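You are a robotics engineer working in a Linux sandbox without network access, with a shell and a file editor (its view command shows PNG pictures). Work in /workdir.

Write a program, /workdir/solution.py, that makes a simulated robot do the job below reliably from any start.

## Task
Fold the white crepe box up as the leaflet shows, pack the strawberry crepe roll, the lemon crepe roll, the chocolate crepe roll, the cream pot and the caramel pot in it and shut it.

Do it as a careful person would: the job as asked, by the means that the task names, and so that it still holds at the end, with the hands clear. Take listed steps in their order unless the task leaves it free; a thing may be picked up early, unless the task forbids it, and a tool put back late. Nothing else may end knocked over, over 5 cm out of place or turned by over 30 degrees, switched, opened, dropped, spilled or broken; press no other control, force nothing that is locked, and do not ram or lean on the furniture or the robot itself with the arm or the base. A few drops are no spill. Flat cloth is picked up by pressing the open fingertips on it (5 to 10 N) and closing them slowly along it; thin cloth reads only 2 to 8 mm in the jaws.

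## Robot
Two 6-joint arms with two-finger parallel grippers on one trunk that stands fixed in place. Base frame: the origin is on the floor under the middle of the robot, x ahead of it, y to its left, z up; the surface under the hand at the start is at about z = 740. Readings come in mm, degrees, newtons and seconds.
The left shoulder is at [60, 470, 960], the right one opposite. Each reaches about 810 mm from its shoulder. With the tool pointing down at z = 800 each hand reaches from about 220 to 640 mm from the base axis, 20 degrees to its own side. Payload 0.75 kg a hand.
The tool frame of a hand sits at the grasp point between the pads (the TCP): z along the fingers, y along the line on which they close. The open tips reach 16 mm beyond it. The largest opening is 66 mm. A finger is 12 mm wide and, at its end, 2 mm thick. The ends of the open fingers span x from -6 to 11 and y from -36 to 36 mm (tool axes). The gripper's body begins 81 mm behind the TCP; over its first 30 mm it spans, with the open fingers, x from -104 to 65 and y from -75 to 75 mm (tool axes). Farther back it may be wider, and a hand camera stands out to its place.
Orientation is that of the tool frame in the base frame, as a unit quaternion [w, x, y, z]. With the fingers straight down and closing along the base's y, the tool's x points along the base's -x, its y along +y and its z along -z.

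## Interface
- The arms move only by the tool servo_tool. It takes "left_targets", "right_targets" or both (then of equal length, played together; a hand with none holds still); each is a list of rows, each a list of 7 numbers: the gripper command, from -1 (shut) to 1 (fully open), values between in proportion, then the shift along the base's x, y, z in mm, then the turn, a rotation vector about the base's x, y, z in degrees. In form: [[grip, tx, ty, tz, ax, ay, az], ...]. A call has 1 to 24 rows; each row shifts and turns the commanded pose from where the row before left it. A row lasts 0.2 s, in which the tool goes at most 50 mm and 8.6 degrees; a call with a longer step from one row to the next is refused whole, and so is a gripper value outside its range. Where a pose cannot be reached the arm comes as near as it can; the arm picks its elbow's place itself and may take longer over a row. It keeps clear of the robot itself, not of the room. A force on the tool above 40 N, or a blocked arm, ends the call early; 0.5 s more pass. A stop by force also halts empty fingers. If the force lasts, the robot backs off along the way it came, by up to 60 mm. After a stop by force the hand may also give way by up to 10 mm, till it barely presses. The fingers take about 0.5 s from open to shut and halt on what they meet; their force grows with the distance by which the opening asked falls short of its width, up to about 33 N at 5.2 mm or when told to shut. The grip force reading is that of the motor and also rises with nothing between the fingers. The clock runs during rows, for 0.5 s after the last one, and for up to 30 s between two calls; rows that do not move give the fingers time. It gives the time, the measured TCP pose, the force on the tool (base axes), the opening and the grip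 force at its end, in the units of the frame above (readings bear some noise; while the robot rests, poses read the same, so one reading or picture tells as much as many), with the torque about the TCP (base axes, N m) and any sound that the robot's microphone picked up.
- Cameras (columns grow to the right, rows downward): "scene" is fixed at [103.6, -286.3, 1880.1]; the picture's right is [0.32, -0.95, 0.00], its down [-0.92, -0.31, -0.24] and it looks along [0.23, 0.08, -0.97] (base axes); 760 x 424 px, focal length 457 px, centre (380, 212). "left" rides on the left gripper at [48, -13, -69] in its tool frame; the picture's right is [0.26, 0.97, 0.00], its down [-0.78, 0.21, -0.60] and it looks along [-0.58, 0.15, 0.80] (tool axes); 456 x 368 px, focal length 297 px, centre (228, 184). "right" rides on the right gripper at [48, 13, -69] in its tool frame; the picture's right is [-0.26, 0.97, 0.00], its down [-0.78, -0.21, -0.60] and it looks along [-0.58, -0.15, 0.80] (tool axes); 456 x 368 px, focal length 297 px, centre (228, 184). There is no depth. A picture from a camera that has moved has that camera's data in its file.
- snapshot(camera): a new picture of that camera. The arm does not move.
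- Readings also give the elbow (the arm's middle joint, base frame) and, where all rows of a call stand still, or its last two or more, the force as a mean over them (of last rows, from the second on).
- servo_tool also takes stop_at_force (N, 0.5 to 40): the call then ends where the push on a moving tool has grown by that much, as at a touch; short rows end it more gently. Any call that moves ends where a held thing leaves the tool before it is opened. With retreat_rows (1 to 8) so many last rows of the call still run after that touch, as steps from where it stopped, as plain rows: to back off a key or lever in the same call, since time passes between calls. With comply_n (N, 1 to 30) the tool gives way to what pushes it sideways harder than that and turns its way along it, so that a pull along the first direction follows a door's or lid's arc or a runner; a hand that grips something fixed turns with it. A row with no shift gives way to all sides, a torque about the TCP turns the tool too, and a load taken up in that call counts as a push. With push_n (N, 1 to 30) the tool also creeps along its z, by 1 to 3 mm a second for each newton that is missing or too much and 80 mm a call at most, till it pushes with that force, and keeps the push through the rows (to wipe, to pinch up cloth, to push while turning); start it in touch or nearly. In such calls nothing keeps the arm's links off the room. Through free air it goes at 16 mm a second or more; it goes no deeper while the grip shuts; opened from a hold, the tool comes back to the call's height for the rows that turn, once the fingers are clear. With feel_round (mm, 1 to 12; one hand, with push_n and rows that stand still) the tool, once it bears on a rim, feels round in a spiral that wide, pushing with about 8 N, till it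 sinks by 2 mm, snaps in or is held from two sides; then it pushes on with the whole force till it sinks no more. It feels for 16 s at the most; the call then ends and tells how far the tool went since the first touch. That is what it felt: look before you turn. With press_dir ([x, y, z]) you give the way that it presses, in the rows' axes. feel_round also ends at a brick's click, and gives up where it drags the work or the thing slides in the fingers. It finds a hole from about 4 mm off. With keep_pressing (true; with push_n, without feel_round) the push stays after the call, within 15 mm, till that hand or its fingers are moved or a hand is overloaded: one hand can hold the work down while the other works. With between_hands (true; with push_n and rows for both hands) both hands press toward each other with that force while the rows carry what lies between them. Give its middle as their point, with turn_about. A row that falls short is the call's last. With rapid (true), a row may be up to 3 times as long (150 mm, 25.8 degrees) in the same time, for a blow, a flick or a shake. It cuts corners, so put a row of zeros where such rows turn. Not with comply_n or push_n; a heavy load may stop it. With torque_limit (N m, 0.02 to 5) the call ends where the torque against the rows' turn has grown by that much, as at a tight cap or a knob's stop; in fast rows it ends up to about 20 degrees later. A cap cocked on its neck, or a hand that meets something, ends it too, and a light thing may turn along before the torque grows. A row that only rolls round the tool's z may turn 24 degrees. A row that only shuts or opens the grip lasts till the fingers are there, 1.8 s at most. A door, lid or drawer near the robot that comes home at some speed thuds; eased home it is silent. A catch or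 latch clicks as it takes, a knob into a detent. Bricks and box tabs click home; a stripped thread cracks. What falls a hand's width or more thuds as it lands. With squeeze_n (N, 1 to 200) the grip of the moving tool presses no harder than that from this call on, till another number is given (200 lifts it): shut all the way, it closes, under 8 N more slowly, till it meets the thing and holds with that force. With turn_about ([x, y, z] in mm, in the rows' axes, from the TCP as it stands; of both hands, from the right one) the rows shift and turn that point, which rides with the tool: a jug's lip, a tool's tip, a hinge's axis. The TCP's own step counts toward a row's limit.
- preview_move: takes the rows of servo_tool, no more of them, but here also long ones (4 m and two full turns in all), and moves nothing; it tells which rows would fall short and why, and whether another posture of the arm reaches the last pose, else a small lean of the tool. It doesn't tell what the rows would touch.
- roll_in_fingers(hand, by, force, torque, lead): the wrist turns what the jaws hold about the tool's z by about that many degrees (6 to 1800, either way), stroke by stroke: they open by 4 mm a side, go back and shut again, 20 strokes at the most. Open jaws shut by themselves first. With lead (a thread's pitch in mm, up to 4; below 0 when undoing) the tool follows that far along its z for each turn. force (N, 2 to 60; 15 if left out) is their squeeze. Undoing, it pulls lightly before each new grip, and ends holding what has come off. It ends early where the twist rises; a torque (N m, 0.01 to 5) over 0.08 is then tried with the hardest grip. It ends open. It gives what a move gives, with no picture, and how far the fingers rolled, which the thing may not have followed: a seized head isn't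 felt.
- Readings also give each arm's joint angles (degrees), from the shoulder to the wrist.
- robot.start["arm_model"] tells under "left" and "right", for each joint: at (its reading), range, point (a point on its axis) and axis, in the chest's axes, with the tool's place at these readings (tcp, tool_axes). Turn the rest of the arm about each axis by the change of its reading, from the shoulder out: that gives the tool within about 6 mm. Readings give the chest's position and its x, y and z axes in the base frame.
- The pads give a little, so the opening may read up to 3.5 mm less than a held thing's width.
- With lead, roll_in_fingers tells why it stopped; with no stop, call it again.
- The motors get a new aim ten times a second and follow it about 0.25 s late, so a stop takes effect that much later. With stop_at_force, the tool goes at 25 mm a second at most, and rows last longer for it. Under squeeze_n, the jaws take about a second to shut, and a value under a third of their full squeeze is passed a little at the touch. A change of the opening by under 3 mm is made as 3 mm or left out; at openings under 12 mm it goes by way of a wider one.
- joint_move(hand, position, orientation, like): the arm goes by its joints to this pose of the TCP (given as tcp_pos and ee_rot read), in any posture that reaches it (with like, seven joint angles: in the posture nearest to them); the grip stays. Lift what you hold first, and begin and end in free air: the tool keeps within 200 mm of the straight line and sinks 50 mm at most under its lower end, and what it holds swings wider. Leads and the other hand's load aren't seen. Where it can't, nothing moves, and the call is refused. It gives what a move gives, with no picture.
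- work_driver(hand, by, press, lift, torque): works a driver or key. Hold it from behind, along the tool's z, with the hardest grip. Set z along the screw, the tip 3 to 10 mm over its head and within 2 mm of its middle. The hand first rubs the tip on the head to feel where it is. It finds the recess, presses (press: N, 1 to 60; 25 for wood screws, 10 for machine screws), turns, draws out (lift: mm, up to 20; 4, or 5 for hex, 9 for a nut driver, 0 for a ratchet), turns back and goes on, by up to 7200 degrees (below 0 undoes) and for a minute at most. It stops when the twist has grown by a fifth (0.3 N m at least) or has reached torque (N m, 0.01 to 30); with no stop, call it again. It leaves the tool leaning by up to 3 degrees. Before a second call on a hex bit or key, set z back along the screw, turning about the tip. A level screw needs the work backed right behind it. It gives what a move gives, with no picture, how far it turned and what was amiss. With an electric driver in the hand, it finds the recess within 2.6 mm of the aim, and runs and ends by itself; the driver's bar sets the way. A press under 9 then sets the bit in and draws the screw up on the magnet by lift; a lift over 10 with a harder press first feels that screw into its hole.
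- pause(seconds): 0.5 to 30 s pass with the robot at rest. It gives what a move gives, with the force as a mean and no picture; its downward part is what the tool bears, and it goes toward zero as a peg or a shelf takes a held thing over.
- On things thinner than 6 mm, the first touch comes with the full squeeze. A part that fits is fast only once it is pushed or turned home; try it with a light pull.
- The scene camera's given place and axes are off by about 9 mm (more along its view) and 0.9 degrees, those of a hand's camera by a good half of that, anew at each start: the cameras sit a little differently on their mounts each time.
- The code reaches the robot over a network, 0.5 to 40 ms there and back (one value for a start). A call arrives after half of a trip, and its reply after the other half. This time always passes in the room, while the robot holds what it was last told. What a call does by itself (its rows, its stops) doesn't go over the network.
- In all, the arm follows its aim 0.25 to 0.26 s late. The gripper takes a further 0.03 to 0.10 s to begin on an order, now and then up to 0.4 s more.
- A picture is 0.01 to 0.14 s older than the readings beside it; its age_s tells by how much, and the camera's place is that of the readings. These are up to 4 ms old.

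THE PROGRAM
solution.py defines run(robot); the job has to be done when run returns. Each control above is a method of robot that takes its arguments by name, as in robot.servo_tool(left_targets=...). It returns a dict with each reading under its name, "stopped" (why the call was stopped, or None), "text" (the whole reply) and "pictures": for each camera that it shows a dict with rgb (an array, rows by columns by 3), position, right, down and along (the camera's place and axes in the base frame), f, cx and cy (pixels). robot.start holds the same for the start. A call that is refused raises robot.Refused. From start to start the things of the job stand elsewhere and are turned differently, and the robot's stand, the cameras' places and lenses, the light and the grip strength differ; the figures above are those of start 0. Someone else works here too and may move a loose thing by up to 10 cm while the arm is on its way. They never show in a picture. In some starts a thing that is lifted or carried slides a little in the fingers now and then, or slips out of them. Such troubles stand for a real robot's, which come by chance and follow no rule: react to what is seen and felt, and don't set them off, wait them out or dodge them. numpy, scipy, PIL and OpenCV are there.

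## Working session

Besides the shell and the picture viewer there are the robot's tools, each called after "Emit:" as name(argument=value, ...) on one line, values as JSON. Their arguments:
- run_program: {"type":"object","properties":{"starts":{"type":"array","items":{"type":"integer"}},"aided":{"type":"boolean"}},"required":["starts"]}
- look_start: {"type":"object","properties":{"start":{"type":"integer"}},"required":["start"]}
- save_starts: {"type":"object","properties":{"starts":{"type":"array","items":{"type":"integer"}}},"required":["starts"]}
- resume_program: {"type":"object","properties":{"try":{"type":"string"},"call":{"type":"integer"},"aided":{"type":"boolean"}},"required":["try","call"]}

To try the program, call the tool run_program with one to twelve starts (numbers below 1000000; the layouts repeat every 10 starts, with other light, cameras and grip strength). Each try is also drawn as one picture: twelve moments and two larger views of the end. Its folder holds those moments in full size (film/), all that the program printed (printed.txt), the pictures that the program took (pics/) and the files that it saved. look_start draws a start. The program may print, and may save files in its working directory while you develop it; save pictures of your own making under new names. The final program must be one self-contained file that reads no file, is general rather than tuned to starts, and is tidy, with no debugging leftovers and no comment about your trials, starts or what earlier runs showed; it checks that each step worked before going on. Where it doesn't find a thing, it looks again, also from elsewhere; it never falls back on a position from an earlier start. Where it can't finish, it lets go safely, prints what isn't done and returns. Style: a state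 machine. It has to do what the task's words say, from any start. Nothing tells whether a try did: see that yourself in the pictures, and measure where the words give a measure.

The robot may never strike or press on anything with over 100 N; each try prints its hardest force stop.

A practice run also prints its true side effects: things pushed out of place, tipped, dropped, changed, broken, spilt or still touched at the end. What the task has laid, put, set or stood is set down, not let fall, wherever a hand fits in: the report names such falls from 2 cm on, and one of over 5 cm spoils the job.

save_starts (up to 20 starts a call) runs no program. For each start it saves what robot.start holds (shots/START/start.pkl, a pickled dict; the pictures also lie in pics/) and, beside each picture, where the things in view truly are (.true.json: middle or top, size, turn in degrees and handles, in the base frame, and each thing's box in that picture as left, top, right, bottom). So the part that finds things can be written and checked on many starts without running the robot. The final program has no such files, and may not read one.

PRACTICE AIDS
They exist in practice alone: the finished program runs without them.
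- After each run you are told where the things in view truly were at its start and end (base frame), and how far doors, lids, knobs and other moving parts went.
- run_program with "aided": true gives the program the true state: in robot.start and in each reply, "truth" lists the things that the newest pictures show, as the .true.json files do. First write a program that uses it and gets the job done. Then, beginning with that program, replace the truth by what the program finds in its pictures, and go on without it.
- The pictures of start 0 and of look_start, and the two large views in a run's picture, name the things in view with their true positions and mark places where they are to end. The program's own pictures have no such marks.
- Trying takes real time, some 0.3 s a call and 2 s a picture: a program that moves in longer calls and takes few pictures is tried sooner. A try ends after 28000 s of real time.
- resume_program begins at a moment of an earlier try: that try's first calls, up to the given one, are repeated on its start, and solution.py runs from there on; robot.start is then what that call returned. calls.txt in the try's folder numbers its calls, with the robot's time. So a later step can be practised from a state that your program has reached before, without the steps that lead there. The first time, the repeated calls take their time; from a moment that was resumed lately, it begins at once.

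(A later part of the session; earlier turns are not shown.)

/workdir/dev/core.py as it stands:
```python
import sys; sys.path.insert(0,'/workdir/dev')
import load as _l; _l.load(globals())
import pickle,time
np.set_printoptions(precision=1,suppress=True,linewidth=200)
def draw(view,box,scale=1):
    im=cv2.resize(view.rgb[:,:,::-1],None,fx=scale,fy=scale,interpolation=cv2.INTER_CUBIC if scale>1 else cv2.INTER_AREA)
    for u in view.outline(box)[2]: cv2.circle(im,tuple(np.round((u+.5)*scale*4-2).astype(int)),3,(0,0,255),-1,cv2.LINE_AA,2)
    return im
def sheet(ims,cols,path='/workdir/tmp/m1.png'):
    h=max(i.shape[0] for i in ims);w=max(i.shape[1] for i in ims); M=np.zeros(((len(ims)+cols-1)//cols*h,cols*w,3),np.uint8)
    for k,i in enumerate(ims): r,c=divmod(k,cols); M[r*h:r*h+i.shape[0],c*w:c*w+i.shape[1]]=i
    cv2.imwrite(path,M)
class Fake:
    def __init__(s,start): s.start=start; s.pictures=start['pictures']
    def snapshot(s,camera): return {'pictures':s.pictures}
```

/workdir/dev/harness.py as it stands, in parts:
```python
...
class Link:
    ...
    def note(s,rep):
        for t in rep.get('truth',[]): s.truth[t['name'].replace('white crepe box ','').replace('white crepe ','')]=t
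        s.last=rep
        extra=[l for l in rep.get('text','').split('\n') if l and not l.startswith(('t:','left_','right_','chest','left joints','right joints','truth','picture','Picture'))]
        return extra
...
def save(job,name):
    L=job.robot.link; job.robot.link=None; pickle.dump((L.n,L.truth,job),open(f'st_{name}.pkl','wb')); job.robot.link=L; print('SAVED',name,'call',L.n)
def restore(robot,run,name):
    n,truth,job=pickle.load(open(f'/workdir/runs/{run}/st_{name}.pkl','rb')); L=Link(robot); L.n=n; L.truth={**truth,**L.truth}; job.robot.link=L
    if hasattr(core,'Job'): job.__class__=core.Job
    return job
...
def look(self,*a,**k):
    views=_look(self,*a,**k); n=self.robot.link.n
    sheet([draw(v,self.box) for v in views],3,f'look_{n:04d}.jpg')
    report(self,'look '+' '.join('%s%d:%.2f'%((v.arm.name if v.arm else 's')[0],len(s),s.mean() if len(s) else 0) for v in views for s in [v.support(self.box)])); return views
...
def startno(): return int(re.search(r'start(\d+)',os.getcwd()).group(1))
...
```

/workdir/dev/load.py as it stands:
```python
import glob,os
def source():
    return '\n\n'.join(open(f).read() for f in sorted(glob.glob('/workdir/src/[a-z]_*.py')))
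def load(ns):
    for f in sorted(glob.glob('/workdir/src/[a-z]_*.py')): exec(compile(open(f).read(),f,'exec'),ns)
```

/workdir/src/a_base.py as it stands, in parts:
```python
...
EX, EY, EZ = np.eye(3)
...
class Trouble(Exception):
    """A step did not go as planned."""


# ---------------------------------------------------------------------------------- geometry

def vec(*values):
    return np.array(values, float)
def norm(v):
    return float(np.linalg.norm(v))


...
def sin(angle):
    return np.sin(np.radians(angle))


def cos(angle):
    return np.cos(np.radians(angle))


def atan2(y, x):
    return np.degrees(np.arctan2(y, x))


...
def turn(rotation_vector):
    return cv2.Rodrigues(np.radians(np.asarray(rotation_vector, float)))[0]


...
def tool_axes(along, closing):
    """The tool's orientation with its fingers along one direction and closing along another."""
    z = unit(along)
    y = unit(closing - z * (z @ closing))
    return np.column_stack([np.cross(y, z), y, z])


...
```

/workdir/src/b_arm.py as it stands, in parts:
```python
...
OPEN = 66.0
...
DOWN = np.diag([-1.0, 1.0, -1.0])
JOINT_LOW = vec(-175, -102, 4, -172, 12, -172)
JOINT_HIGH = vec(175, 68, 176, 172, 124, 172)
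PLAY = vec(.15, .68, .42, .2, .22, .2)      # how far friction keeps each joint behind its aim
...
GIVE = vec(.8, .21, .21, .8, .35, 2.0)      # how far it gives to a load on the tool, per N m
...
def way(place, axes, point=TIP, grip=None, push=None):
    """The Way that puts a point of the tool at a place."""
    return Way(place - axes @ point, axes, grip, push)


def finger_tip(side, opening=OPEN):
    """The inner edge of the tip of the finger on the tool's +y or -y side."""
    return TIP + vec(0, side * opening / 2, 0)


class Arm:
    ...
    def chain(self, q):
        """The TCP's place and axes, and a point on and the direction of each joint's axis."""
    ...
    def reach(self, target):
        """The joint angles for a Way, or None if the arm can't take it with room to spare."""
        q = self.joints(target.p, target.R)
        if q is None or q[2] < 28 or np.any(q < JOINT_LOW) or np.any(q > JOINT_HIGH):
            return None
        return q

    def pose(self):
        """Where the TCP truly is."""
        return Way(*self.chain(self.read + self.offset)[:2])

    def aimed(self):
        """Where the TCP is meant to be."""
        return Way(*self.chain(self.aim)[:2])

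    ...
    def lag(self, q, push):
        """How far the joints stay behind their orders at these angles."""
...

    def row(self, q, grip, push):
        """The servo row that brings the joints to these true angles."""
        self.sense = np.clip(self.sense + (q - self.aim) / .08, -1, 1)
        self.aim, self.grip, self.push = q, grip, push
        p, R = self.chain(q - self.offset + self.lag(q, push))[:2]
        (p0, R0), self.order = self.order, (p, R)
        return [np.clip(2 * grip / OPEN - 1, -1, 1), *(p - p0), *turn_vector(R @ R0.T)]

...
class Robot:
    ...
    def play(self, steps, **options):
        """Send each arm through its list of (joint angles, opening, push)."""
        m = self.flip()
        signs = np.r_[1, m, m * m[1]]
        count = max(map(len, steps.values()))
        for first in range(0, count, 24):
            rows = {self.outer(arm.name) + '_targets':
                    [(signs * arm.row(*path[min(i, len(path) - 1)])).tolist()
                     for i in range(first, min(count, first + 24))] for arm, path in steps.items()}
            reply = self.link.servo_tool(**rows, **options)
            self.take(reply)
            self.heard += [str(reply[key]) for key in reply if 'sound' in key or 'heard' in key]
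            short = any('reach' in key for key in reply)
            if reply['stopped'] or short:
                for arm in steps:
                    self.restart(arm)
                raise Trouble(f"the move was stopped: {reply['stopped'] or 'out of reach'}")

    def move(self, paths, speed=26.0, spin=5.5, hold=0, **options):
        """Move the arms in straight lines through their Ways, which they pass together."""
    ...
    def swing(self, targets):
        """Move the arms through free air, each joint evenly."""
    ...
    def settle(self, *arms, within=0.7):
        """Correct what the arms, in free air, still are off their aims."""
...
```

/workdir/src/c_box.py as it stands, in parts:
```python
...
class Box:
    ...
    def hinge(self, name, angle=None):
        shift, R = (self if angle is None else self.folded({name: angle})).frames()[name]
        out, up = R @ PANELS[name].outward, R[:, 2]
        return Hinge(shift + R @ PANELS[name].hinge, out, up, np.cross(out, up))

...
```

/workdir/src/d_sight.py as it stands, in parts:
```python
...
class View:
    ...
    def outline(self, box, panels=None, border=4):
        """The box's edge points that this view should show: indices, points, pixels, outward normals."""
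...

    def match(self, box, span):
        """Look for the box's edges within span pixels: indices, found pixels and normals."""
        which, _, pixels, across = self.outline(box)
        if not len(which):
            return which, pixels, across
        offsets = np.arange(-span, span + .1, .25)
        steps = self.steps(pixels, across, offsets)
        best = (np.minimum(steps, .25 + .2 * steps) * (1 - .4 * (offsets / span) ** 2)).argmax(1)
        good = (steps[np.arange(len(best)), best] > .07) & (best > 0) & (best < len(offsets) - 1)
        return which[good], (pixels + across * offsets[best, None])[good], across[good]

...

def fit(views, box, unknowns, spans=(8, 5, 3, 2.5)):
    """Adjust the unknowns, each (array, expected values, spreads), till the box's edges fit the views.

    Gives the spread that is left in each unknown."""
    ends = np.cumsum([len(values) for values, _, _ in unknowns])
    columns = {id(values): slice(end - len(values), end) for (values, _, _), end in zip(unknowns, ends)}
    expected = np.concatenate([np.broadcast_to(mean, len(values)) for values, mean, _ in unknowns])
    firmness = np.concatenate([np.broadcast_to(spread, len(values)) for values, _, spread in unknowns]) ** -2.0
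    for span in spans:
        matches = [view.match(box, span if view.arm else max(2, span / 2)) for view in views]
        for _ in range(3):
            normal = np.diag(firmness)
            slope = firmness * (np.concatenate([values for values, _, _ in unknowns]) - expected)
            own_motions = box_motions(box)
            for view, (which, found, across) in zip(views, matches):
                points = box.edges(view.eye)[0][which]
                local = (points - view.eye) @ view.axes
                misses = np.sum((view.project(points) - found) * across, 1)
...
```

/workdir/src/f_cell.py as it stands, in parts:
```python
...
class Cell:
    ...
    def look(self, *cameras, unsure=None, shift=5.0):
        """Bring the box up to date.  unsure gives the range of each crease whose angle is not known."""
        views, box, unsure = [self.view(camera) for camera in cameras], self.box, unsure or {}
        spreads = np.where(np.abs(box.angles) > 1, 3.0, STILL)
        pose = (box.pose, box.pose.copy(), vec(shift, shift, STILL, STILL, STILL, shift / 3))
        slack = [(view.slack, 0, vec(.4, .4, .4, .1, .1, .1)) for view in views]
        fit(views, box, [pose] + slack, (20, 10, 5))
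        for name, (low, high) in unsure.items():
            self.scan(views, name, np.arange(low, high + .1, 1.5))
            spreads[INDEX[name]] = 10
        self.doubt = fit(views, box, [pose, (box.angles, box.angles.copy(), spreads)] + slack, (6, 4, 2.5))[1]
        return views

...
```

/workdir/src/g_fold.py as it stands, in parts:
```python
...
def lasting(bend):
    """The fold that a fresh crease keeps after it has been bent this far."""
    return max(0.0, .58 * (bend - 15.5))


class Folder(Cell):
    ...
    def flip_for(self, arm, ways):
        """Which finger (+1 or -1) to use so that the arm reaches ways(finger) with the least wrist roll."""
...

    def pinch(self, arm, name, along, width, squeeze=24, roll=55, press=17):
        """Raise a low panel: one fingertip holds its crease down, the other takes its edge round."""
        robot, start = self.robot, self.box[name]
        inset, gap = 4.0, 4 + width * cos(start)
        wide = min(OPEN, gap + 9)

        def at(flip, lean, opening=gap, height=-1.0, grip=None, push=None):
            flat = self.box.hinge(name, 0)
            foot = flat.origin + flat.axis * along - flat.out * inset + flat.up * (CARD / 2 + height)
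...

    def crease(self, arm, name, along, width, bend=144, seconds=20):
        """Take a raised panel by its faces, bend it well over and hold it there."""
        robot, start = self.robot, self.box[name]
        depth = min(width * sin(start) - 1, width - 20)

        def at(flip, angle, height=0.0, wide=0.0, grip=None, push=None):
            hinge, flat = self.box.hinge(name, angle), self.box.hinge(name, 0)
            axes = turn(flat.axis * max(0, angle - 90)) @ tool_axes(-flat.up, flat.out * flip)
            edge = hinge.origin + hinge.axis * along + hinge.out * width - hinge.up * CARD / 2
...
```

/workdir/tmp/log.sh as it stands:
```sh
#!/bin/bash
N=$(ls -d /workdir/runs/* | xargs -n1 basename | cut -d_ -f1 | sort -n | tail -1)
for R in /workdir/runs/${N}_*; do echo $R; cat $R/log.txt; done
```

```bash
cd /workdir; python3 - <<'EOF'
import re
p='src/a_base.py'; s=open(p).read()
s=s.replace('''    """A step did not go as planned."""
''','''    """A step did not go as planned."""


class Slipped(Trouble):
    """What the fingers held has left them."""
''')
open(p,'w').write(s)
p='src/b_arm.py'; s=open(p).read()
s=s.replace('''                raise Trouble(f"the move was stopped: {reply['stopped'] or 'out of reach'}")''','''                why = reply['stopped'] or 'out of reach'
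                raise (Slipped if 'left the tool' in why else Trouble)(f'the move was stopped: {why}')''')
open(p,'w').write(s)
p='src/g_fold.py'; s=open(p).read()
a=s.index('    def pinch('); b=s.index('    def crease(')
s=s[:a]+'''    def pinch(self, arm, name, along, width, press=26):
        """Raise a low panel: one fingertip holds its crease down, the other takes its edge round."""
        robot, start = self.robot, self.box[name]
        span = width * cos(start) + CARD / 2 * sin(start)
        inset = min(9.0, OPEN - 4 - span)
        gap, roll = inset + span, 34 if start < 3 else 50
        wide, tilt = min(OPEN, gap + 6), atan2(3.1 if start < 5 else 1.5, gap)

        def at(flip, lean, opening=gap, height=-1.0, grip=None, push=None):
            flat = self.box.hinge(name, 0)
            foot = flat.origin + flat.axis * along - flat.out * inset + flat.up * (CARD / 2 + height)
            axes = turn(flat.axis * (lean - tilt)) @ tool_axes(-flat.up, flat.out * flip)
            return way(foot, axes, finger_tip(-flip, opening), grip, push)

        flip = self.flip_for(arm, lambda flip: [at(flip, 0), at(flip, roll), at(flip, 0, height=90)])
        above = lambda: at(flip, 0, wide, 70 + width * sin(start) / 2, wide)
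        if norm(arm.aimed().p - above().p) > 30:
            robot.swing({arm: above()})
            self.look(arm, shift=3)
        robot.move({arm: at(flip, 0, wide, 9, wide)}, speed=15)
        robot.settle(arm)
        push = -press * EZ
        robot.move({arm: at(flip, 0, wide, push=push)}, speed=2.5)
        try:
            robot.move({arm: at(flip, 0, grip=gap - 13, push=push)}, hold=6, squeeze_n=12)
            held = arm.opening
            self.note(arm, name, 'squeezed')
            robot.move({arm: [at(flip, lean, held, push=push) for lean in np.linspace(0, 16, 5)[1:]]}, squeeze_n=12)
            robot.move({arm: [at(flip, lean, held - lean / 12, grip=gap - 16, push=push) for lean in np.arange(20, roll + .1, 4.2)]},
                       squeeze_n=12 if start < 3 else 14)
            self.note(arm, name, 'rolled')
            back = max(0, lasting(start + roll) - start)
            robot.move({arm: [at(flip, lean, arm.opening, push=push * .7) for lean in np.linspace(roll, back, 8)[1:]]})
        except Slipped:
            back = 0
        robot.move({arm: at(flip, back, arm.opening + 4, 2, arm.opening + 8)}, hold=1, squeeze_n=200)
        robot.move({arm: [at(flip, back / 2, OPEN, 12, OPEN), above()]}, speed=18)
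        self.look(arm, unsure={name: (start - 3, lasting(start + roll * 1.2) + 8)})

'''+s[b:]
open(p,'w').write(s)
EOF
cat > solution.py <<'EOF'
import sys; sys.path.insert(0,'/workdir/dev')
from harness import *
@experiment
def run(robot):
    j=restore(robot,f'038_start{startno()}','placed'); r=j.robot; L,R=r.arms
    for s in (NEAR,FAR):
        n=('side',s)
        for k in range(6):
            j.pinch(L,n,-60*s,52.9)
            if j.box[n]>33: break
        save(j,f'pinched{s}')
        j.crease(L,n,-60*s,52.9); save(j,f'creased{s}')
EOF
```

```text
(no output)
```

Emit:
resume_program(try="038_start3", call=39, aided=true)

```text
start 3: the program ran to its end; ended at 62 s after 6 calls; force stops 1, the hardest at 47 N; side effects: takeaway is still touched; picture: runs/046_start3/film.png
truly, at the start (base frame, mm): white crepe box middle [446.0, 94.0, 741.0], turned -174.0 degrees; strawberry crepe roll middle [510.0, 460.0, 750.0], turned 2.0 degrees; white crepe box inside top [446.0, 93.0, 743.0], turned -174.0 degrees; lemon crepe roll middle [376.0, 347.0, 750.0], turned 18.0 degrees; chocolate crepe roll middle [641.0, -338.0, 750.0], turned 161.0 degrees; cream pot middle [482.0, -394.0, 750.0], turned 10.0 degrees; caramel pot middle [545.0, -498.0, 750.0], turned -169.0 degrees; white crepe box right side middle [319.0, 81.0, 741.0], turned to 0.0 degrees (shut 90.0, open 0.0); white crepe box right back ear middle [332.0, -51.0, 741.0], turned to 0.0 degrees (shut 90.0, open 0.0); white crepe box right lid wing middle [356.0, -181.0, 741.0], turned to 0.0 degrees (shut 90.0, open 0.0); white crepe box right front ear middle [305.0, 213.0, 741.0], turned to -0.0 degrees (shut 90.0, open 0.0); white crepe box back wall middle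 [460.0, -38.0, 741.0], turned to -0.0 degrees (shut 90.0, open 0.0); white crepe box front wall middle [433.0, 227.0, 741.0], turned to -0.0 degrees (shut 90.0, open 0.0); white crepe box lid middle [473.0, -166.0, 741.0], turned to 0.0 degrees (shut 90.0, open 0.0); white crepe box wall top middle [430.0, 257.0, 741.0], turned to -0.0 degrees (shut 90.0, open 0.0); white crepe box inner wall middle [427.0, 286.0, 741.0], turned to 0.0 degrees (shut 90.0, open 0.0)
truly, at the end (base frame, mm): white crepe box middle [410.0, 101.0, 741.0], turned -177.0 degrees; strawberry crepe roll middle [510.0, 460.0, 750.0], turned 2.0 degrees; white crepe box inside top [410.0, 99.0, 743.0], turned -177.0 degrees; lemon crepe roll middle [376.0, 348.0, 750.0], turned 17.0 degrees; chocolate crepe roll middle [641.0, -338.0, 750.0], turned 161.0 degrees; cream pot middle [482.0, -394.0, 750.0], turned 10.0 degrees; caramel pot middle [545.0, -498.0, 750.0], turned -169.0 degrees; white crepe box right side middle [282.0, 95.0, 742.0], turned to 0.1 degrees (shut 90.0, open 0.0); white crepe box right front ear middle [276.0, 227.0, 742.0], turned to 0.0 degrees (shut 90.0, open 0.0); white crepe box front wall middle [404.0, 234.0, 742.0], turned to 0.1 degrees (shut 90.0, open 0.0); white crepe box wall top middle [402.0, 264.0, 742.0], turned to 0.0 degrees (shut 90.0, open 0.0); white crepe box inner wall middle [401.0, 293.0, 742.0], turned to -0.0 degrees (shut 90.0, open 0.0); white crepe box right back ear middle [288.0, -37.0, 742.0], turned to 0.0 degrees (shut 90.0, open 0.0); white crepe box back wall middle [415.0, -32.0, 742.0], turned to 0.0 degrees (shut 90.0, open 0.0); white crepe box left side middle [538.0, 106.0, 742.0], turned to 0.0 degrees (shut 90.0, open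 0.0); white crepe box left front ear middle [532.0, 239.0, 742.0], turned to 0.0 degrees (shut 90.0, open 0.0)
truly, parts that move: white crepe box right side turns from 90 (shut) to 0 (open) degrees: 0 at the start, 0 to 0.1 on the way, 0.1 at the end; white crepe box right back ear turns from 90 (shut) to 0 (open) degrees: 0 at the start, 0 to 0 on the way, 0 at the end; white crepe box right lid wing turns from 90 (shut) to 0 (open) degrees: 0 at the start, 0 to 0.1 on the way, 0.1 at the end; white crepe box right front ear turns from 90 (shut) to 0 (open) degrees: -0 at the start, -0 to -0 on the way, 0 at the end; white crepe box back wall turns from 90 (shut) to 0 (open) degrees: -0 at the start, -0 to -0 on the way, 0 at the end; white crepe box front wall turns from 90 (shut) to 0 (open) degrees: -0 at the start, -0 to 0.1 on the way, 0.1 at the end; white crepe box lid turns from 90 (shut) to 0 (open) degrees: 0 at the start, 0 to 0 on the way, -0 at the end; white crepe box wall top turns from 90 (shut) to 0 (open) degrees: -0 at the start, -0 to -0 on the way, 0 at the end
ABORTED
```

```bash
cd /workdir; tmp/log.sh
```

```text
/workdir/runs/046_start3
[41 t57] look l109:0.98 box [411.7  99.2   2.3] [410.0, 101.0, 741.0] -177.0  
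!! 45 ['stops so far: 1, the hardest at 47 N', 'stopped in row 4 (left hand): the force on the tool passed its limit at 47 N (the readings are from after the stop); the commanded pose is now the measured one']
v/harness.py", line 48, in run
    try: f(robot)
         ~^^^^^^^
  File "solution.py", line 9, in run
    j.pinch(L,n,-60*s,52.9)
    ~~~~~~~^^^^^^^^^^^^^^^^
  File "/workdir/src/g_fold.py", line 44, in pinch
    robot.move({arm: at(flip, 0, wide, push=push)}, speed=2.5)
    ~~~~~~~~~~^^^^^^^^^^^^^^^^^^^^^^^^^^^^^^^^^^^^^^^^^^^^^^^^
  File "/workdir/src/b_arm.py", line 213, in move
    self.play({arm: path + path[-1:] * hold for arm, path in steps.items()}, **options)
    ~~~~~~~~~^^^^^^^^^^^^^^^^^^^^^^^^^^^^^^^^^^^^^^^^^^^^^^^^^^^^^^^^^^^^^^^^^^^^^^^^^^
  File "/workdir/src/b_arm.py", line 192, in play
    raise (Slipped if 'left the tool' in why else Trouble)(f'the move was stopped: {why}')
core.Trouble: the move was stopped: stopped in row 4 (left hand): the force on the tool passed its limit at 47 N (the readings are from after the stop); the commanded pose is now the measured one
```

```bash
cd /workdir; python3 - <<'EOF'
p='src/b_arm.py'; s=open(p).read()
s=s.replace('''    def row(self, q, grip, push):
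        """The servo row that brings the joints to these true angles."""
        self.sense = np.clip(self.sense + (q - self.aim) / .08, -1, 1)
        self.aim, self.grip, self.push = q, grip, push
        p, R = self.chain(q - self.offset + self.lag(q, push))[:2]
''','''    def bearable(self, q, push):
        """As much of a push as keeps the force reading, with the joints' friction in it, off its limit."""
        p, _, points, axes = self.chain(q)
        levers = np.hstack([np.cross(axes, p - points) / 1000, axes])
        friction = np.linalg.solve(levers, PLAY * self.sense / GIVE)[:3]
        return next((push * share for share in np.arange(1, .3, -.03) if norm(push * share + friction) < MOST), push * .3)

    def row(self, q, grip, push):
        """The servo row that brings the joints to these true angles."""
        self.sense = np.clip(self.sense + (q - self.aim) / .08, -1, 1)
        self.aim, self.grip, self.push = q, grip, push
        p, R = self.chain(q - self.offset + self.lag(q, self.bearable(q, push)))[:2]
''')
s=s.replace('''JOINT_LOW =''','''MOST = 35.0                                 # the largest force reading that is planned for
JOINT_LOW =''',1)
open(p,'w').write(s)
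p='src/g_fold.py'; s=open(p).read()
s=s.replace('''        def at(flip, lean, opening=gap, height=-1.0, grip=None, push=None):
            flat = self.box.hinge(name, 0)
            foot = flat.origin + flat.axis * along - flat.out * inset + flat.up * (CARD / 2 + height)
''','''        top = CARD / 2

        def at(flip, lean, opening=gap, height=0.0, grip=None, push=None):
            flat = self.box.hinge(name, 0)
            foot = flat.origin + flat.axis * along - flat.out * inset + flat.up * (top + height)
''')
s=s.replace('''        push = -press * EZ
        robot.move({arm: at(flip, 0, wide, push=push)}, speed=2.5)
        try:
            robot.move({arm: at(flip, 0, grip=gap - 13, push=push)}, hold=6, squeeze_n=12)
''','''        push = -press * EZ
        robot.move({arm: at(flip, 0, wide, -1, push=push / 2)}, speed=2.5)
        top += arm.pose().p[2] - arm.aimed().p[2] - 1
        self.note(arm, name, 'landed')
        try:
            robot.move({arm: [at(flip, 0, wide, push=push)] * 2 + [at(flip, 0, grip=gap - 13, push=push)]}, hold=6, squeeze_n=12)
''')
open(p,'w').write(s)
EOF
```

```text
(no output)
```

Emit:
resume_program(try="038_start3", call=39, aided=true)

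```text
start 3: the program ran to its end; ended at 152 s after 68 calls; force stops 0; side effects: none; picture: runs/047_start3/film.png
truly, at the start (base frame, mm): white crepe box middle [446.0, 94.0, 741.0], turned -174.0 degrees; strawberry crepe roll middle [510.0, 460.0, 750.0], turned 2.0 degrees; white crepe box inside top [446.0, 93.0, 743.0], turned -174.0 degrees; lemon crepe roll middle [376.0, 347.0, 750.0], turned 18.0 degrees; chocolate crepe roll middle [641.0, -338.0, 750.0], turned 161.0 degrees; cream pot middle [482.0, -394.0, 750.0], turned 10.0 degrees; caramel pot middle [545.0, -498.0, 750.0], turned -169.0 degrees; white crepe box right side middle [319.0, 81.0, 741.0], turned to 0.0 degrees (shut 90.0, open 0.0); white crepe box right back ear middle [332.0, -51.0, 741.0], turned to 0.0 degrees (shut 90.0, open 0.0); white crepe box right lid wing middle [356.0, -181.0, 741.0], turned to 0.0 degrees (shut 90.0, open 0.0); white crepe box right front ear middle [305.0, 213.0, 741.0], turned to -0.0 degrees (shut 90.0, open 0.0); white crepe box back wall middle [460.0, -38.0, 741.0], turned to -0.0 degrees (shut 90.0, open 0.0); white crepe box front wall middle [433.0, 227.0, 741.0], turned to -0.0 degrees (shut 90.0, open 0.0); white crepe box lid middle [473.0, -166.0, 741.0], turned to 0.0 degrees (shut 90.0, open 0.0); white crepe box wall top middle [430.0, 257.0, 741.0], turned to -0.0 degrees (shut 90.0, open 0.0); white crepe box inner wall middle [427.0, 286.0, 741.0], turned to 0.0 degrees (shut 90.0, open 0.0)
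truly, at the end (base frame, mm): white crepe box middle [441.0, 92.0, 742.0], turned -180.0 degrees; strawberry crepe roll middle [510.0, 460.0, 750.0], turned 2.0 degrees; white crepe box inside top [441.0, 90.0, 743.0], turned -180.0 degrees; lemon crepe roll middle [376.0, 348.0, 750.0], turned 17.0 degrees; chocolate crepe roll middle [641.0, -338.0, 750.0], turned 161.0 degrees; cream pot middle [482.0, -394.0, 750.0], turned 10.0 degrees; caramel pot middle [545.0, -498.0, 750.0], turned -169.0 degrees; white crepe box right side middle [324.0, 91.0, 763.0], turned to 54.5 degrees (shut 90.0, open 0.0); white crepe box front wall middle [440.0, 225.0, 742.0], turned to 0.1 degrees (shut 90.0, open 0.0); white crepe box wall top middle [440.0, 255.0, 742.0], turned to -0.0 degrees (shut 90.0, open 0.0); white crepe box inner wall middle [439.0, 285.0, 742.0], turned to -0.0 degrees (shut 90.0, open 0.0); white crepe box right back ear middle [325.0, -41.0, 763.0], turned to 0.0 degrees (shut 90.0, open 0.0); white crepe box back wall middle [442.0, -41.0, 742.0], turned to -0.0 degrees (shut 90.0, open 0.0); white crepe box left side middle [569.0, 93.0, 742.0], turned to 0.1 degrees (shut 90.0, open 0.0); white crepe box left front ear middle [568.0, 226.0, 742.0], turned to 0.0 degrees (shut 90.0, open 0.0); white crepe box lid flap middle [444.0, -293.0, 742.0], turned to 0.1 degrees (shut 90.0, open 0.0)
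truly, parts that move: white crepe box right side turns from 90 (shut) to 0 (open) degrees: 0 at the start, 0 to 104.8 on the way, 54.5 at the end; white crepe box right back ear turns from 90 (shut) to 0 (open) degrees: 0 at the start, 0 to 0 on the way, 0 at the end; white crepe box right lid wing turns from 90 (shut) to 0 (open) degrees: 0 at the start, 0 to 0.1 on the way, 0.1 at the end; white crepe box right front ear turns from 90 (shut) to 0 (open) degrees: -0 at the start, -0 to -0 on the way, 0 at the end; white crepe box back wall turns from 90 (shut) to 0 (open) degrees: -0 at the start, -0 to 0.1 on the way, -0 at the end; white crepe box front wall turns from 90 (shut) to 0 (open) degrees: -0 at the start, -0 to 0.2 on the way, 0.1 at the end; white crepe box lid turns from 90 (shut) to 0 (open) degrees: 0 at the start, 0 to 0 on the way, -0 at the end; white crepe box wall top turns from 90 (shut) to 0 (open) degrees: -0 at the start, -0 to -0 on the way, -0 at the end
ABORTED
```

```bash
cd /workdir; tmp/log.sh
```

```text
/workdir/runs/047_start3
[41 t57] look l108:0.98 box [411.6  99.3   2.3] [410.0, 101.0, 741.0] -177.0  
[45] landed l at [281.7 156.9 741.2] err [-2.1  2.7  0.7] rot [0.5 0.3 0.7] F [-3.9  4.4 24.2] op 65.3 sN=0.1
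[46] squeezed l at [285.1 156.8 741.2] err [-0.7  2.5 -0.1] rot [0.7 0.2 0.8] F [-6.3  8.3 31.4] op 59.5 sN=0.1
[48] rolled l at [289.4 156.1 758. ] err [-2.7  1.5  1.1] rot [0.6 0.2 0.2] F [-8.1  8.3 28.4] op 56.3 sN=36.9
[52 t71] look l113:1.00 box [417.6  97.7   2.1] [416.0, 99.0, 742.0] -178.0  sN=12/11
[56] landed l at [289.7 156.1 741.7] err [-0.2  3.   0.3] rot [0.4 0.1 0.4] F [-0.5  2.5 24.2] op 65.3 sN=11.2
[57] squeezed l at [292.6 156.2 741.7] err [ 0.3  3.  -0.1] rot [ 1.1 -0.   0.4] F [-6.4  8.7 32.8] op 59.5 sN=11.6
[59] rolled l at [298.4 154.8 762.8] err [-5.9  1.2 -0.3] rot [ 0.2  0.6 -1.4] F [-10.2   8.   24.9] op 48.0 sN=62.9
[63 t86] look l111:0.93 box [426.2  95.4   2.6] [425.0, 96.0, 741.0] -177.0  sN=30/29
[67] landed l at [300.1 149.3 741.7] err [-0.  -0.5  0.4] rot [-0.  -0.   0.9] F [-2.8  3.7 23.7] op 61.1 sN=28.7
[68] squeezed l at [307.2 150.4 742.1] err [4.  0.5 0.3] rot [-0.  -0.2 -0.4] F [-2.6  4.2 25.8] op 46.1 sN=37.1
[70] rolled l at [317.8 150.  758.9] err [ 0.9 -0.5  0.8] rot [-0.4 -0.3  0.2] F [-5.8  3.4 20.3] op 38.7 sN=92.5
[74 t102] look l118:0.87 box [438.2  91.5   0.5] [434.0, 94.0, 741.0] -178.0  sN=29/45
[78] landed l at [314.9 149.1 741.8] err [ 0.8 -1.3  0.5] rot [ 0.1 -0.2  0.9] F [-1.5  2.  19.2] op 62.1 sN=44.6
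[79] squeezed l at [322.3 150.  741.9] err [ 5.3 -0.5  0. ] rot [-0.1 -0.4  0. ] F [ 0.5  2.8 22.6] op 44.2 sN=48.4
[81] rolled l at [332.  149.1 759.2] err [ 0.4 -1.5  1.7] rot [ 0.2 -0.5  0.2] F [-4.7  3.3 15.9] op 39.4 sN=97.8
[85 t118] look l112:0.72 box [442.8  89.1  -1.8] [435.0, 94.0, 741.0] -178.0  sN=31/49
[89] landed l at [321.7 153.7 742.2] err [0.  0.8 0.8] rot [0.  0.6 0.6] F [-4.2  3.8 20.2] op 61.4 sN=49.0
[90] squeezed l at [329.9 154.  742.3] err [5.3 1.2 0. ] rot [-0.4  0.1  0.3] F [ 2.   1.  24.1] op 42.9 sN=57.4
[92] rolled l at [339.6 153.1 758.9] err [0.5 0.7 1.5] rot [-0.3  0.1  0.6] F [-8.8  5.9 13. ] op 38.1 sN=104.8
[96 t135] look l113:0.54 box [446.2  88.8  -2.1] [439.0, 93.0, 741.0] -179.0  sN=28/54
[100] landed l at [322.8 153.7 741.9] err [-1.9  0.3  0.6] rot [ 0.3 -0.1  0.2] F [-2.1  0.8 17.1] op 60.8 sN=54.2
[101] squeezed l at [329.5 154.1 742. ] err [1.7 0.8 0. ] rot [ 0.1 -0.2 -0.6] F [ 3.1 -2.2 20.7] op 43.5 sN=54.0
[103] rolled l at [339.6 152.3 759.8] err [-3.1 -0.4  2.4] rot [ 0.6  0.3 -0.3] F [-12.5   8.   12.4] op 40.3 sN=99.2
[107 t152] look l113:0.81 box [444.8  89.9  -0.3] [441.0, 92.0, 742.0] -180.0  sN=28/54
SAVED pinched-1 call 107
Traceback (most recent call last):
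  File "/workdir/dev/harness.py", line 48, in run
    try: f(robot)
         ~^^^^^^^
  File "solution.py", line 12, in run
    j.crease(L,n,-60*s,52.9); save(j,f'creased{s}')
    ~~~~~~~~^^^^^^^^^^^^^^^^
  File "/workdir/src/g_fold.py", line 79, in crease
    flip = self.flip_for(arm, lambda flip: [at(flip, start), at(flip, bend), at(flip, start, 90)])
  File "/workdir/src/g_fold.py", line 19, in flip_for
    raise Trouble('the box is out of reach')
core.Trouble: the box is out of reach
```

```bash
cd /workdir; python3 -c "
import cv2,glob,numpy as np
fs=sorted(glob.glob('runs/047_start3/look_*.jpg'))
ims=[cv2.imread(f)[:,:456] for f in fs[2:5]]
cv2.imwrite('tmp/m1.png',np.hstack(ims))"
```

```text
(no output)
```

View /workdir/tmp/m1.png

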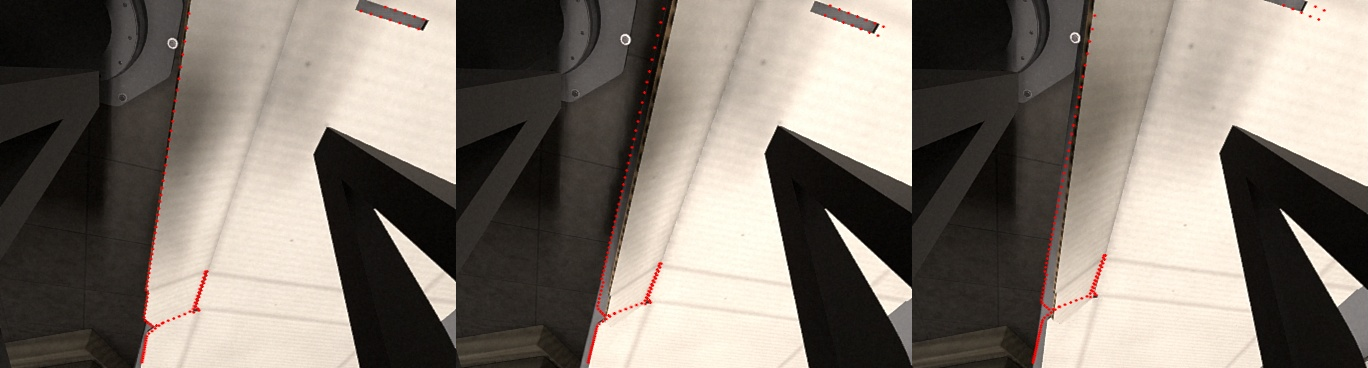

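```bash
cd /workdir; cat > tmp/reachmap.py <<'EOF'
import sys; sys.path.insert(0,'/workdir/dev')
from core import *
def maxlean(arm,box,name,along,width,pinch=False):
    best=0
    for flip in (1,-1):
        ok=-1
        for lean in range(0,57,2):
            flat=box.hinge(name,0); h=box.hinge(name,90+lean)
            axes=turn(flat.axis*lean)@tool_axes(-flat.up,flat.out*flip)
            w=way(flat.origin+flat.axis*along-flat.out*9,axes,finger_tip(-flip,58)) if pinch else way(h.origin+h.axis*along+h.out*20,axes)
            if arm.reach(w) is None or (lean==0 and arm.reach(w._replace(p=w.p+EZ*80)) is None): break
            ok=lean
        best=max(best,ok)
    return best
L,R=Arm('left'),Arm('right')
for arm,name,w,als in ((L,('side',NEAR),52.9,(-60,0,60)),(L,('side',FAR),52.9,(-70,0)),(R,('wing',NEAR),43,(-40,20)),(R,('wing',FAR),43,(-20,40)),(R,'flap',44,(0,)),(L,'inner',50,(0,))):
    print(arm.name,name,als, 'axis',Box().hinge(name).axis)
    for y in (20,60,100,140,180):
        print(' y',y,' | '.join(' '.join('%2d/%2d'%(maxlean(arm,Box(x,y),name,a,w,True),maxlean(arm,Box(x,y),name,a,w)) for a in als) for x in (370,390,410,430,450)))
EOF
python3 tmp/reachmap.py
```

```text
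left ('side', -1) (-60, 0, 60) axis [ 0.  1. -0.]
 y 20 30/24 50/42 56/56 | 24/20 44/38 56/52 | 20/14 40/34 54/48 | 16/10 36/30 50/44 | 10/ 6 30/24 46/38
 y 60 44/38 56/52 56/56 | 38/32 54/48 56/56 | 34/28 50/44 56/56 | 30/24 46/38 56/50 | 24/18 40/34 54/46
 y 100 54/48 56/56 56/56 | 50/44 56/56 56/56 | 46/38 56/52 56/56 | 40/34 54/48 56/56 | 36/30 50/42 56/52
 y 140 56/56 56/56 56/56 | 56/52 56/56 56/56 | 54/48 56/56 56/56 | 50/44 56/54 56/56 | 46/38 56/50 56/56
 y 180 56/56 56/56 56/56 | 56/56 56/56 56/56 | 56/56 56/56 56/56 | 56/50 56/56 56/56 | 54/46 56/56 56/56
left ('side', 1) (-70, 0) axis [ 0. -1.  0.]
 y 20 56/56  0/ 0 | 56/56  0/ 0 |  0/32  0/ 0 |  0/ 0  0/ 0 |  0/ 0  0/ 0
 y 60 56/56 32/56 | 56/56  0/ 0 | 56/56  0/ 0 |  0/56  0/ 0 |  0/ 0  0/ 0
 y 100 56/56 56/56 | 56/56 56/56 | 56/56  0/56 | 56/56  0/ 0 | 36/56  0/ 0
 y 140 56/56 56/56 | 56/56 56/56 | 56/56 56/56 | 56/56 56/56 | 56/56  0/34
 y 180 56/56 56/56 | 56/56 56/56 | 56/56 56/56 | 56/56 56/56 | 56/56 56/56
right ('wing', -1) (-40, 20) axis [ 0.  1. -0.]
 y 20 56/56 56/56 | 56/56 56/56 | 56/56 56/56 | 56/56 56/56 | 56/56 56/56
 y 60 56/56 56/56 | 56/56 56/56 | 56/56 56/56 | 56/56 56/56 | 56/56 56/54
 y 100 56/56 56/56 | 56/56 56/56 | 56/56 56/56 | 56/56 56/52 | 56/56 56/48
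 y 140 56/56 56/56 | 56/56 56/54 | 56/56 56/50 | 56/56 54/46 | 56/52 48/42
 y 180 56/56 56/52 | 56/56 54/46 | 56/54 50/42 | 56/50 44/38 | 52/46 40/34
right ('wing', 1) (-20, 40) axis [ 0. -1.  0.]
 y 20 56/56 56/56 | 56/56 56/56 | 56/56 56/56 | 56/56 56/56 | 56/56 56/56
 y 60 56/56 56/56 | 56/56 56/56 | 56/56 56/56 | 56/56 56/56 | 56/56 56/56
 y 100 56/56 56/56 | 56/56 56/56 | 56/56 56/56 | 56/56 56/56 |  0/56 56/56
 y 140 56/56 56/56 | 56/56 56/56 |  0/56 56/56 |  0/ 0 56/56 |  0/ 0 36/56
 y 180 56/56 56/56 |  0/32 56/56 |  0/ 0 56/56 |  0/ 0  0/56 |  0/ 0  0/ 0
right flap (0,) axis [-1.  0.  0.]
 y 20 56/56 | 56/56 | 56/56 | 56/56 | 56/56
 y 60 56/56 | 56/56 | 56/56 | 56/56 | 56/56
 y 100 56/56 | 56/56 | 56/56 | 56/56 | 56/56
 y 140 56/56 | 56/56 | 56/56 | 56/52 | 54/48
 y 180 56/52 | 56/50 | 54/46 | 50/42 | 46/38
left inner (0,) axis [1. 0. 0.]
 y 20 56/54 | 56/50 | 54/48 | 50/44 | 46/40
 y 60 56/56 | 56/56 | 56/56 | 56/52 | 56/48
 y 100 56/56 | 56/56 | 56/56 | 56/56 | 56/56
 y 140 56/56 | 56/56 | 56/56 | 56/56 | 56/56
 y 180 56/56 | 56/56 | 56/56 | 56/56 | 56/56
```

```bash
cd /workdir; python3 - <<'EOF'
p='src/d_sight.py'; s=open(p).read()
s=s.replace('''    def match(self, box, span):''','''    def match(self, box, span, panels=None):''')
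s=s.replace('''        which, _, pixels, across = self.outline(box)
        if not len(which):''','''        which, _, pixels, across = self.outline(box, panels)
        if not len(which):''')
s=s.replace('''def fit(views, box, unknowns, spans=(8, 5, 3, 2.5)):''','''def fit(views, box, unknowns, spans=(8, 5, 3, 2.5), panels=None):''')
s=s.replace('''max(2, span / 2)) for view in views]''','''max(2, span / 2), panels) for view in views]''')
open(p,'w').write(s)
p='src/f_cell.py'; s=open(p).read()
s=s.replace('''        fit(views, box, [pose] + slack, (20, 10, 5))
''','''        sure = ~CARRIES[[INDEX[name] for name in unsure]].any(0)
        fit(views, box, [pose] + slack, (20, 10, 5), sure)
''')
open(p,'w').write(s)
p='src/g_fold.py'; s=open(p).read()
s=s.replace('''            foot = flat.origin + flat.axis * along - flat.out * inset + flat.up * (top + height)
''','''            slid = np.clip(gap - 2.5 - opening, 0, inset)
            foot = flat.origin + flat.axis * along + flat.out * (slid - inset) + flat.up * (top + height)
''')
s=s.replace('''        robot.move({arm: at(flip, back, arm.opening + 4, 2, arm.opening + 8)}, hold=1, squeeze_n=200)
        robot.move({arm: [at(flip, back / 2, OPEN, 12, OPEN), above()]}, speed=18)
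        self.look(arm, unsure={name: (start - 3, lasting(start + roll * 1.2) + 8)})
''','''        robot.move({arm: at(flip, back, arm.opening, 4, arm.opening + 9)}, hold=1, squeeze_n=200)
        robot.move({arm: [at(flip, back / 2, wide, 14, wide), above()]}, speed=18)
        self.box[name] = lasting(start * 1.4 + roll)
        self.look(arm, unsure={name: (start - 3, self.box[name] + 12)})
''')
s=s.replace("34 if start < 3 else 50","34 if start < 3 else 50 if start < 22 else 42")
open(p,'w').write(s)
EOF
cat > solution.py <<'EOF'
import sys; sys.path.insert(0,'/workdir/dev')
from harness import *
@experiment
def run(robot):
    j=restore(robot,f'038_start{startno()}','placed'); r=j.robot; L,R=r.arms
    for s in (NEAR,FAR):
        n=('side',s)
        for k in range(4):
            j.pinch(L,n,-72*s,52.9)
            if j.box[n]>35: break
        save(j,f'pinched{s}')
        j.crease(L,n,-72*s,52.9); save(j,f'creased{s}')
EOF
```

```text
(no output)
```

Emit:
resume_program(try="038_start3", call=39, aided=true)

```text
start 3: the program ran to its end; ended at 234 s after 107 calls; force stops 0; side effects: none; picture: runs/048_start3/film.png
truly, at the start (base frame, mm): white crepe box middle [446.0, 94.0, 741.0], turned -174.0 degrees; strawberry crepe roll middle [510.0, 460.0, 750.0], turned 2.0 degrees; white crepe box inside top [446.0, 93.0, 743.0], turned -174.0 degrees; lemon crepe roll middle [376.0, 347.0, 750.0], turned 18.0 degrees; chocolate crepe roll middle [641.0, -338.0, 750.0], turned 161.0 degrees; cream pot middle [482.0, -394.0, 750.0], turned 10.0 degrees; caramel pot middle [545.0, -498.0, 750.0], turned -169.0 degrees; white crepe box right side middle [319.0, 81.0, 741.0], turned to 0.0 degrees (shut 90.0, open 0.0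); white crepe box right back ear middle [332.0, -51.0, 741.0], turned to 0.0 degrees (shut 90.0, open 0.0); white crepe box right lid wing middle [356.0, -181.0, 741.0], turned to 0.0 degrees (shut 90.0, open 0.0); white crepe box right front ear middle [305.0, 213.0, 741.0], turned to -0.0 degrees (shut 90.0, open 0.0); white crepe box back wall middle [460.0, -38.0, 741.0], turned to -0.0 degrees (shut 90.0, open 0.0); white crepe box front wall middle [433.0, 227.0, 741.0], turned to -0.0 degrees (shut 90.0, open 0.0); white crepe box lid middle [473.0, -166.0, 741.0], turned to 0.0 degrees (shut 90.0, open 0.0); white crepe box wall top middle [430.0, 257.0, 741.0], turned to -0.0 degrees (shut 90.0, open 0.0); white crepe box inner wall middle [427.0, 286.0, 741.0], turned to 0.0 degrees (shut 90.0, open 0.0)
truly, at the end (base frame, mm): white crepe box middle [403.0, 95.0, 742.0], turned -176.0 degrees; strawberry crepe roll middle [510.0, 460.0, 750.0], turned 2.0 degrees; white crepe box inside top [403.0, 93.0, 743.0], turned -176.0 degrees; lemon crepe roll middle [375.0, 350.0, 750.0], turned 16.0 degrees; chocolate crepe roll middle [641.0, -338.0, 750.0], turned 161.0 degrees; cream pot middle [482.0, -394.0, 750.0], turned 10.0 degrees; caramel pot middle [545.0, -498.0, 750.0], turned -169.0 degrees; white crepe box left side middle [506.0, 103.0, 768.0], turned to 86.9 degrees (shut 90.0, open 0.0); white crepe box front wall middle [393.0, 227.0, 742.0], turned to 0.1 degrees (shut 90.0, open 0.0); white crepe box wall top middle [390.0, 257.0, 742.0], turned to -0.1 degrees (shut 90.0, open 0.0); white crepe box inner wall middle [388.0, 286.0, 742.0], turned to -0.0 degrees (shut 90.0, open 0.0); white crepe box left back ear middle [521.0, -29.0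, 768.0], turned to -10.0 degrees (shut 90.0, open 0.0); white crepe box right front ear middle [286.0, 218.0, 768.0], turned to -0.9 degrees (shut 90.0, open 0.0); white crepe box right side middle [297.0, 86.0, 768.0], turned to 80.2 degrees (shut 90.0, open 0.0); white crepe box back wall middle [413.0, -38.0, 742.0], turned to -0.0 degrees (shut 90.0, open 0.0); white crepe box lid flap middle [433.0, -289.0, 742.0], turned to 0.0 degrees (shut 90.0, open 0.0)
truly, parts that move: white crepe box right side turns from 90 (shut) to 0 (open) degrees: 0 at the start, 0 to 136.2 on the way, 80.2 at the end; white crepe box right back ear turns from 90 (shut) to 0 (open) degrees: 0 at the start, -3.4 to 0 on the way, -1.1 at the end; white crepe box right lid wing turns from 90 (shut) to 0 (open) degrees: 0 at the start, 0 to 0.1 on the way, 0.1 at the end; white crepe box right front ear turns from 90 (shut) to 0 (open) degrees: -0 at the start, -3.4 to -0 on the way, -0.9 at the end; white crepe box back wall turns from 90 (shut) to 0 (open) degrees: -0 at the start, -0.2 to 0.2 on the way, -0 at the end; white crepe box front wall turns from 90 (shut) to 0 (open) degrees: -0 at the start, -0.1 to 0.6 on the way, 0.1 at the end; white crepe box lid turns from 90 (shut) to 0 (open) degrees: 0 at the start, 0 to 0 on the way, -0 at the end; white crepe box wall top turns from 90 (shut) to 0 (open) degrees: -0 at the start, -0.1 to -0 on the way, -0.1 at the end
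```

```bash
cd /workdir; tmp/log.sh
```

```text
/workdir/runs/048_start3
[41 t57] look l116:0.98 box [411.6  99.5   2.3] [410.0, 101.0, 741.0] -177.0  
[45] landed l at [281.7 169.  741. ] err [-1.6  2.7  0.5] rot [0.3 0.1 0.4] F [-4.5  3.  25.6] op 65.0 sN=0.1
[46] squeezed l at [284.4 169.2 741.2] err [-0.9  2.8  0.1] rot [0.6 0.1 0.4] F [-7.4  8.8 33. ] op 59.5 sN=0.0
[48] rolled l at [288.5 168.3 757.9] err [-0.4  1.8  1.2] rot [ 0.5 -0.1 -0.1] F [-7.1  8.2 28.7] op 56.0 sN=36.5
[52 t71] look l115:1.00 box [415.5  97.9   1.8] [414.0, 99.0, 741.0] -178.0  sN=12/11
[56] landed l at [286.1 168.3 741.8] err [-1.7  2.3  0.4] rot [0.6 0.  0.5] F [-0.6  2.9 21.6] op 65.6 sN=10.7
[57] squeezed l at [289.4 168.5 741.7] err [-0.8  2.4 -0.2] rot [ 1.  -0.   0.5] F [-8.3 10.9 32.1] op 58.6 sN=10.8
[59] rolled l at [296.1 167.2 762.9] err [-2.2  0.9  0. ] rot [ 0.7 -0.1 -1. ] F [-6.5  5.1 23.8] op 48.6 sN=60.1
[63 t86] look l117:0.95 box [417.9  96.9   1.7] [417.0, 98.0, 741.0] -178.0  sN=26/26
[67] landed l at [292.4 168.9 741.9] err [0.8 3.7 0.5] rot [0.5 0.  0.8] F [-4.6  4.9 25.9] op 62.4 sN=25.6
[68] squeezed l at [298.2 169.3 742. ] err [3.5 4.  0. ] rot [ 0.4 -0.1  0.7] F [-5.8  8.9 27.9] op 51.2 sN=32.1
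[70] rolled l at [306.5 168.6 757. ] err [ 8.6  3.1 -0.9] rot [-0.4 -1.3  0.7] F [ 0.1  3.1 21.8] op 41.0 sN=82.2
[74 t100] look l115:0.92 box [419.4  96.    1.4] [418.0, 97.0, 742.0] -178.0  sN=38/39
SAVED pinched-1 call 74
[76 t101] look l117:0.93 box [418.6  95.9   1.5] [418.0, 97.0, 742.0] -178.0  sN=39/39
[80] down l at [293.7 163.3 743.2] err [-1.7 -1.4  0.8] rot [-0.2  0.1 -0.2] F [ 0.9 -1.7  6.9] op 63.0 sN=39.3
[81] closed l at [311.1 166.1 757.2] err [-4.1  0.9 -5.4] rot [ 0.5  0.9 -0.4] F [-5.3  6.3  2.6] op 1.9 sN=86.0
[82] bent l at [332.8 164.3 751.8] err [ 0.7 -1.4 -2.1] rot [-0.1 -1.  -0.1] F [-10.8   7.   13.5] op 2.6 sN=135.9
[83] held l at [334.  163.8 751.9] err [ 1.9 -1.9 -2. ] rot [-0.4 -0.9 -0.1] F [-5.7  3.1 12.6] op 2.6 sN=136.2
[87 t137] look l121:0.87 box [412.8  99.8   2.3] [413.0, 102.0, 742.0] -178.0  sN=83/81 feN=-0/-1 beN=0/-1 sF=-0/1
SAVED creased-1 call 87
[89 t139] look l103:1.00 box [415.8  98.3   2.3] [413.0, 102.0, 742.0] -178.0  sN=83/81 feN=-0/-1 beN=0/-1 sF=0/1
[93] landed l at [536.5 176.7 742.1] err [-1.8  1.3  1.6] rot [ 0.1  0.5 -0.1] F [-8.   4.8 19.8] op 64.6 sF=1.3
[94] squeezed l at [536.5 177.8 742.1] err [ 0.2  2.5 -0.1] rot [0.  0.1 0.2] F [ 2.3 -0.3  1.8] op 49.6 sF=0.8
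[96] rolled l at [531.5 178.  753.7] err [-3.2  2.7 -1.7] rot [0.8 0.9 0.5] F [ 0.8 -1.4 26.5] op 43.8 sF=0.1
[100 t153] look l101:1.00 box [409.8  97.1   3.3] [408.0, 100.0, 741.0] -177.0  sN=83/81 feN=-0/-1 beN=0/-1 sF=2/0
[104] landed l at [530.9 178.3 741.6] err [-0.1  2.   1.1] rot [ 0.3 -0.2  0.2] F [-9.6  6.1 23.4] op 64.6 sF=0.0
[105] squeezed l at [530.7 178.6 742.2] err [1.8 2.5 0.5] rot [-0.2 -0.4 -0. ] F [-5.5  3.6  3.7] op 49.0 sF=0.8
[107] rolled l at [526.  178.9 754.1] err [-1.1  2.9 -0.6] rot [0.  0.6 0.2] F [ 2.4 -2.  22.8] op 43.8 sF=0.0
[111 t167] look l105:1.00 box [405.2  95.2   4.2] [403.0, 99.0, 741.0] -176.0  sN=83/81 feN=-0/-1 beN=0/-1 sF=2/0
[115] landed l at [523.3 176.6 741.9] err [-1.9  0.4  1.3] rot [0.5 0.4 0.2] F [-10.7   6.5  24.2] op 64.6 sF=0.0
[116] squeezed l at [523.3 177.6 741.7] err [ 0.2  1.5 -0.3] rot [-0.2 -0.2  0.1] F [12.5 -6.6 13.3] op 58.9 sF=-0.0
[118] rolled l at [516.7 176.6 754.3] err [-3.1  0.8 -3.2] rot [0.7 0.7 0.1] F [ 0.  -2.4 25.9] op 44.2 sF=3.9
[122 t181] look l97:1.00 box [406.8  93.7   4.1] [405.0, 98.0, 741.0] -176.0  sN=83/81 feN=-0/-1 beN=0/-1 sF=6/4
[126] landed l at [525.8 174.7 742. ] err [-1.1  0.1  0.6] rot [-0.1  0.7 -0.4] F [-5.2  2.5 20.1] op 65.9 sF=3.9
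[127] squeezed l at [524.3 174.7 742.1] err [-0.4  0.3 -0. ] rot [-0.4  0.6 -0.4] F [ 3.9 -1.7 12.6] op 63.4 sF=4.3
[129] rolled l at [517.1 176.1 762.9] err [ 3.3  2.5 -1.9] rot [-0.1  0.   0.8] F [ 3.8 -2.1 26.6] op 49.6 sF=53.0
[133 t196] look l105:1.00 box [404.8  93.6   4.3] [402.0, 98.0, 742.0] -176.0  sN=83/80 feN=-0/-1 beN=0/-1 sF=22/21
SAVED pinched1 call 133
[135 t197] look l108:1.00 box [404.3  94.8   4.3] [402.0, 98.0, 742.0] -176.0  sN=83/80 feN=-0/-1 beN=0/-1 sF=23/21
[139] down l at [523.1 177.9 743.5] err [0.8 2.1 1.4] rot [-0.2 -0.4  0.5] F [ 1.2 -1.3  6.7] op 65.9 sF=20.9
[140] closed l at [500.9 176.6 775.1] err [ 0.6  2.4 -0.3] rot [ 0.1 -0.   0.2] F [ 7.  -3.9  6.6] op 2.6 sF=85.0
[141] bent l at [472.7 174.5 763.2] err [-0.3  2.3  1.7] rot [ 0.1  0.2 -0.1] F [-1.   0.5 22.2] op 2.2 sF=140.2
[142] held l at [470.5 174.5 760.1] err [-2.6  2.3 -1.3] rot [ 0.5  0.3 -0.4] F [ 0.4  0.4 19.1] op 1.9 sF=145.5
[146 t234] look l125:0.84 box [409.3  92.1   3.9] [403.0, 95.0, 742.0] -176.0  sN=83/80 beN=0/-1 sF=90/87 feF=0/-10 beF=0/-10
SAVED creased1 call 146
```

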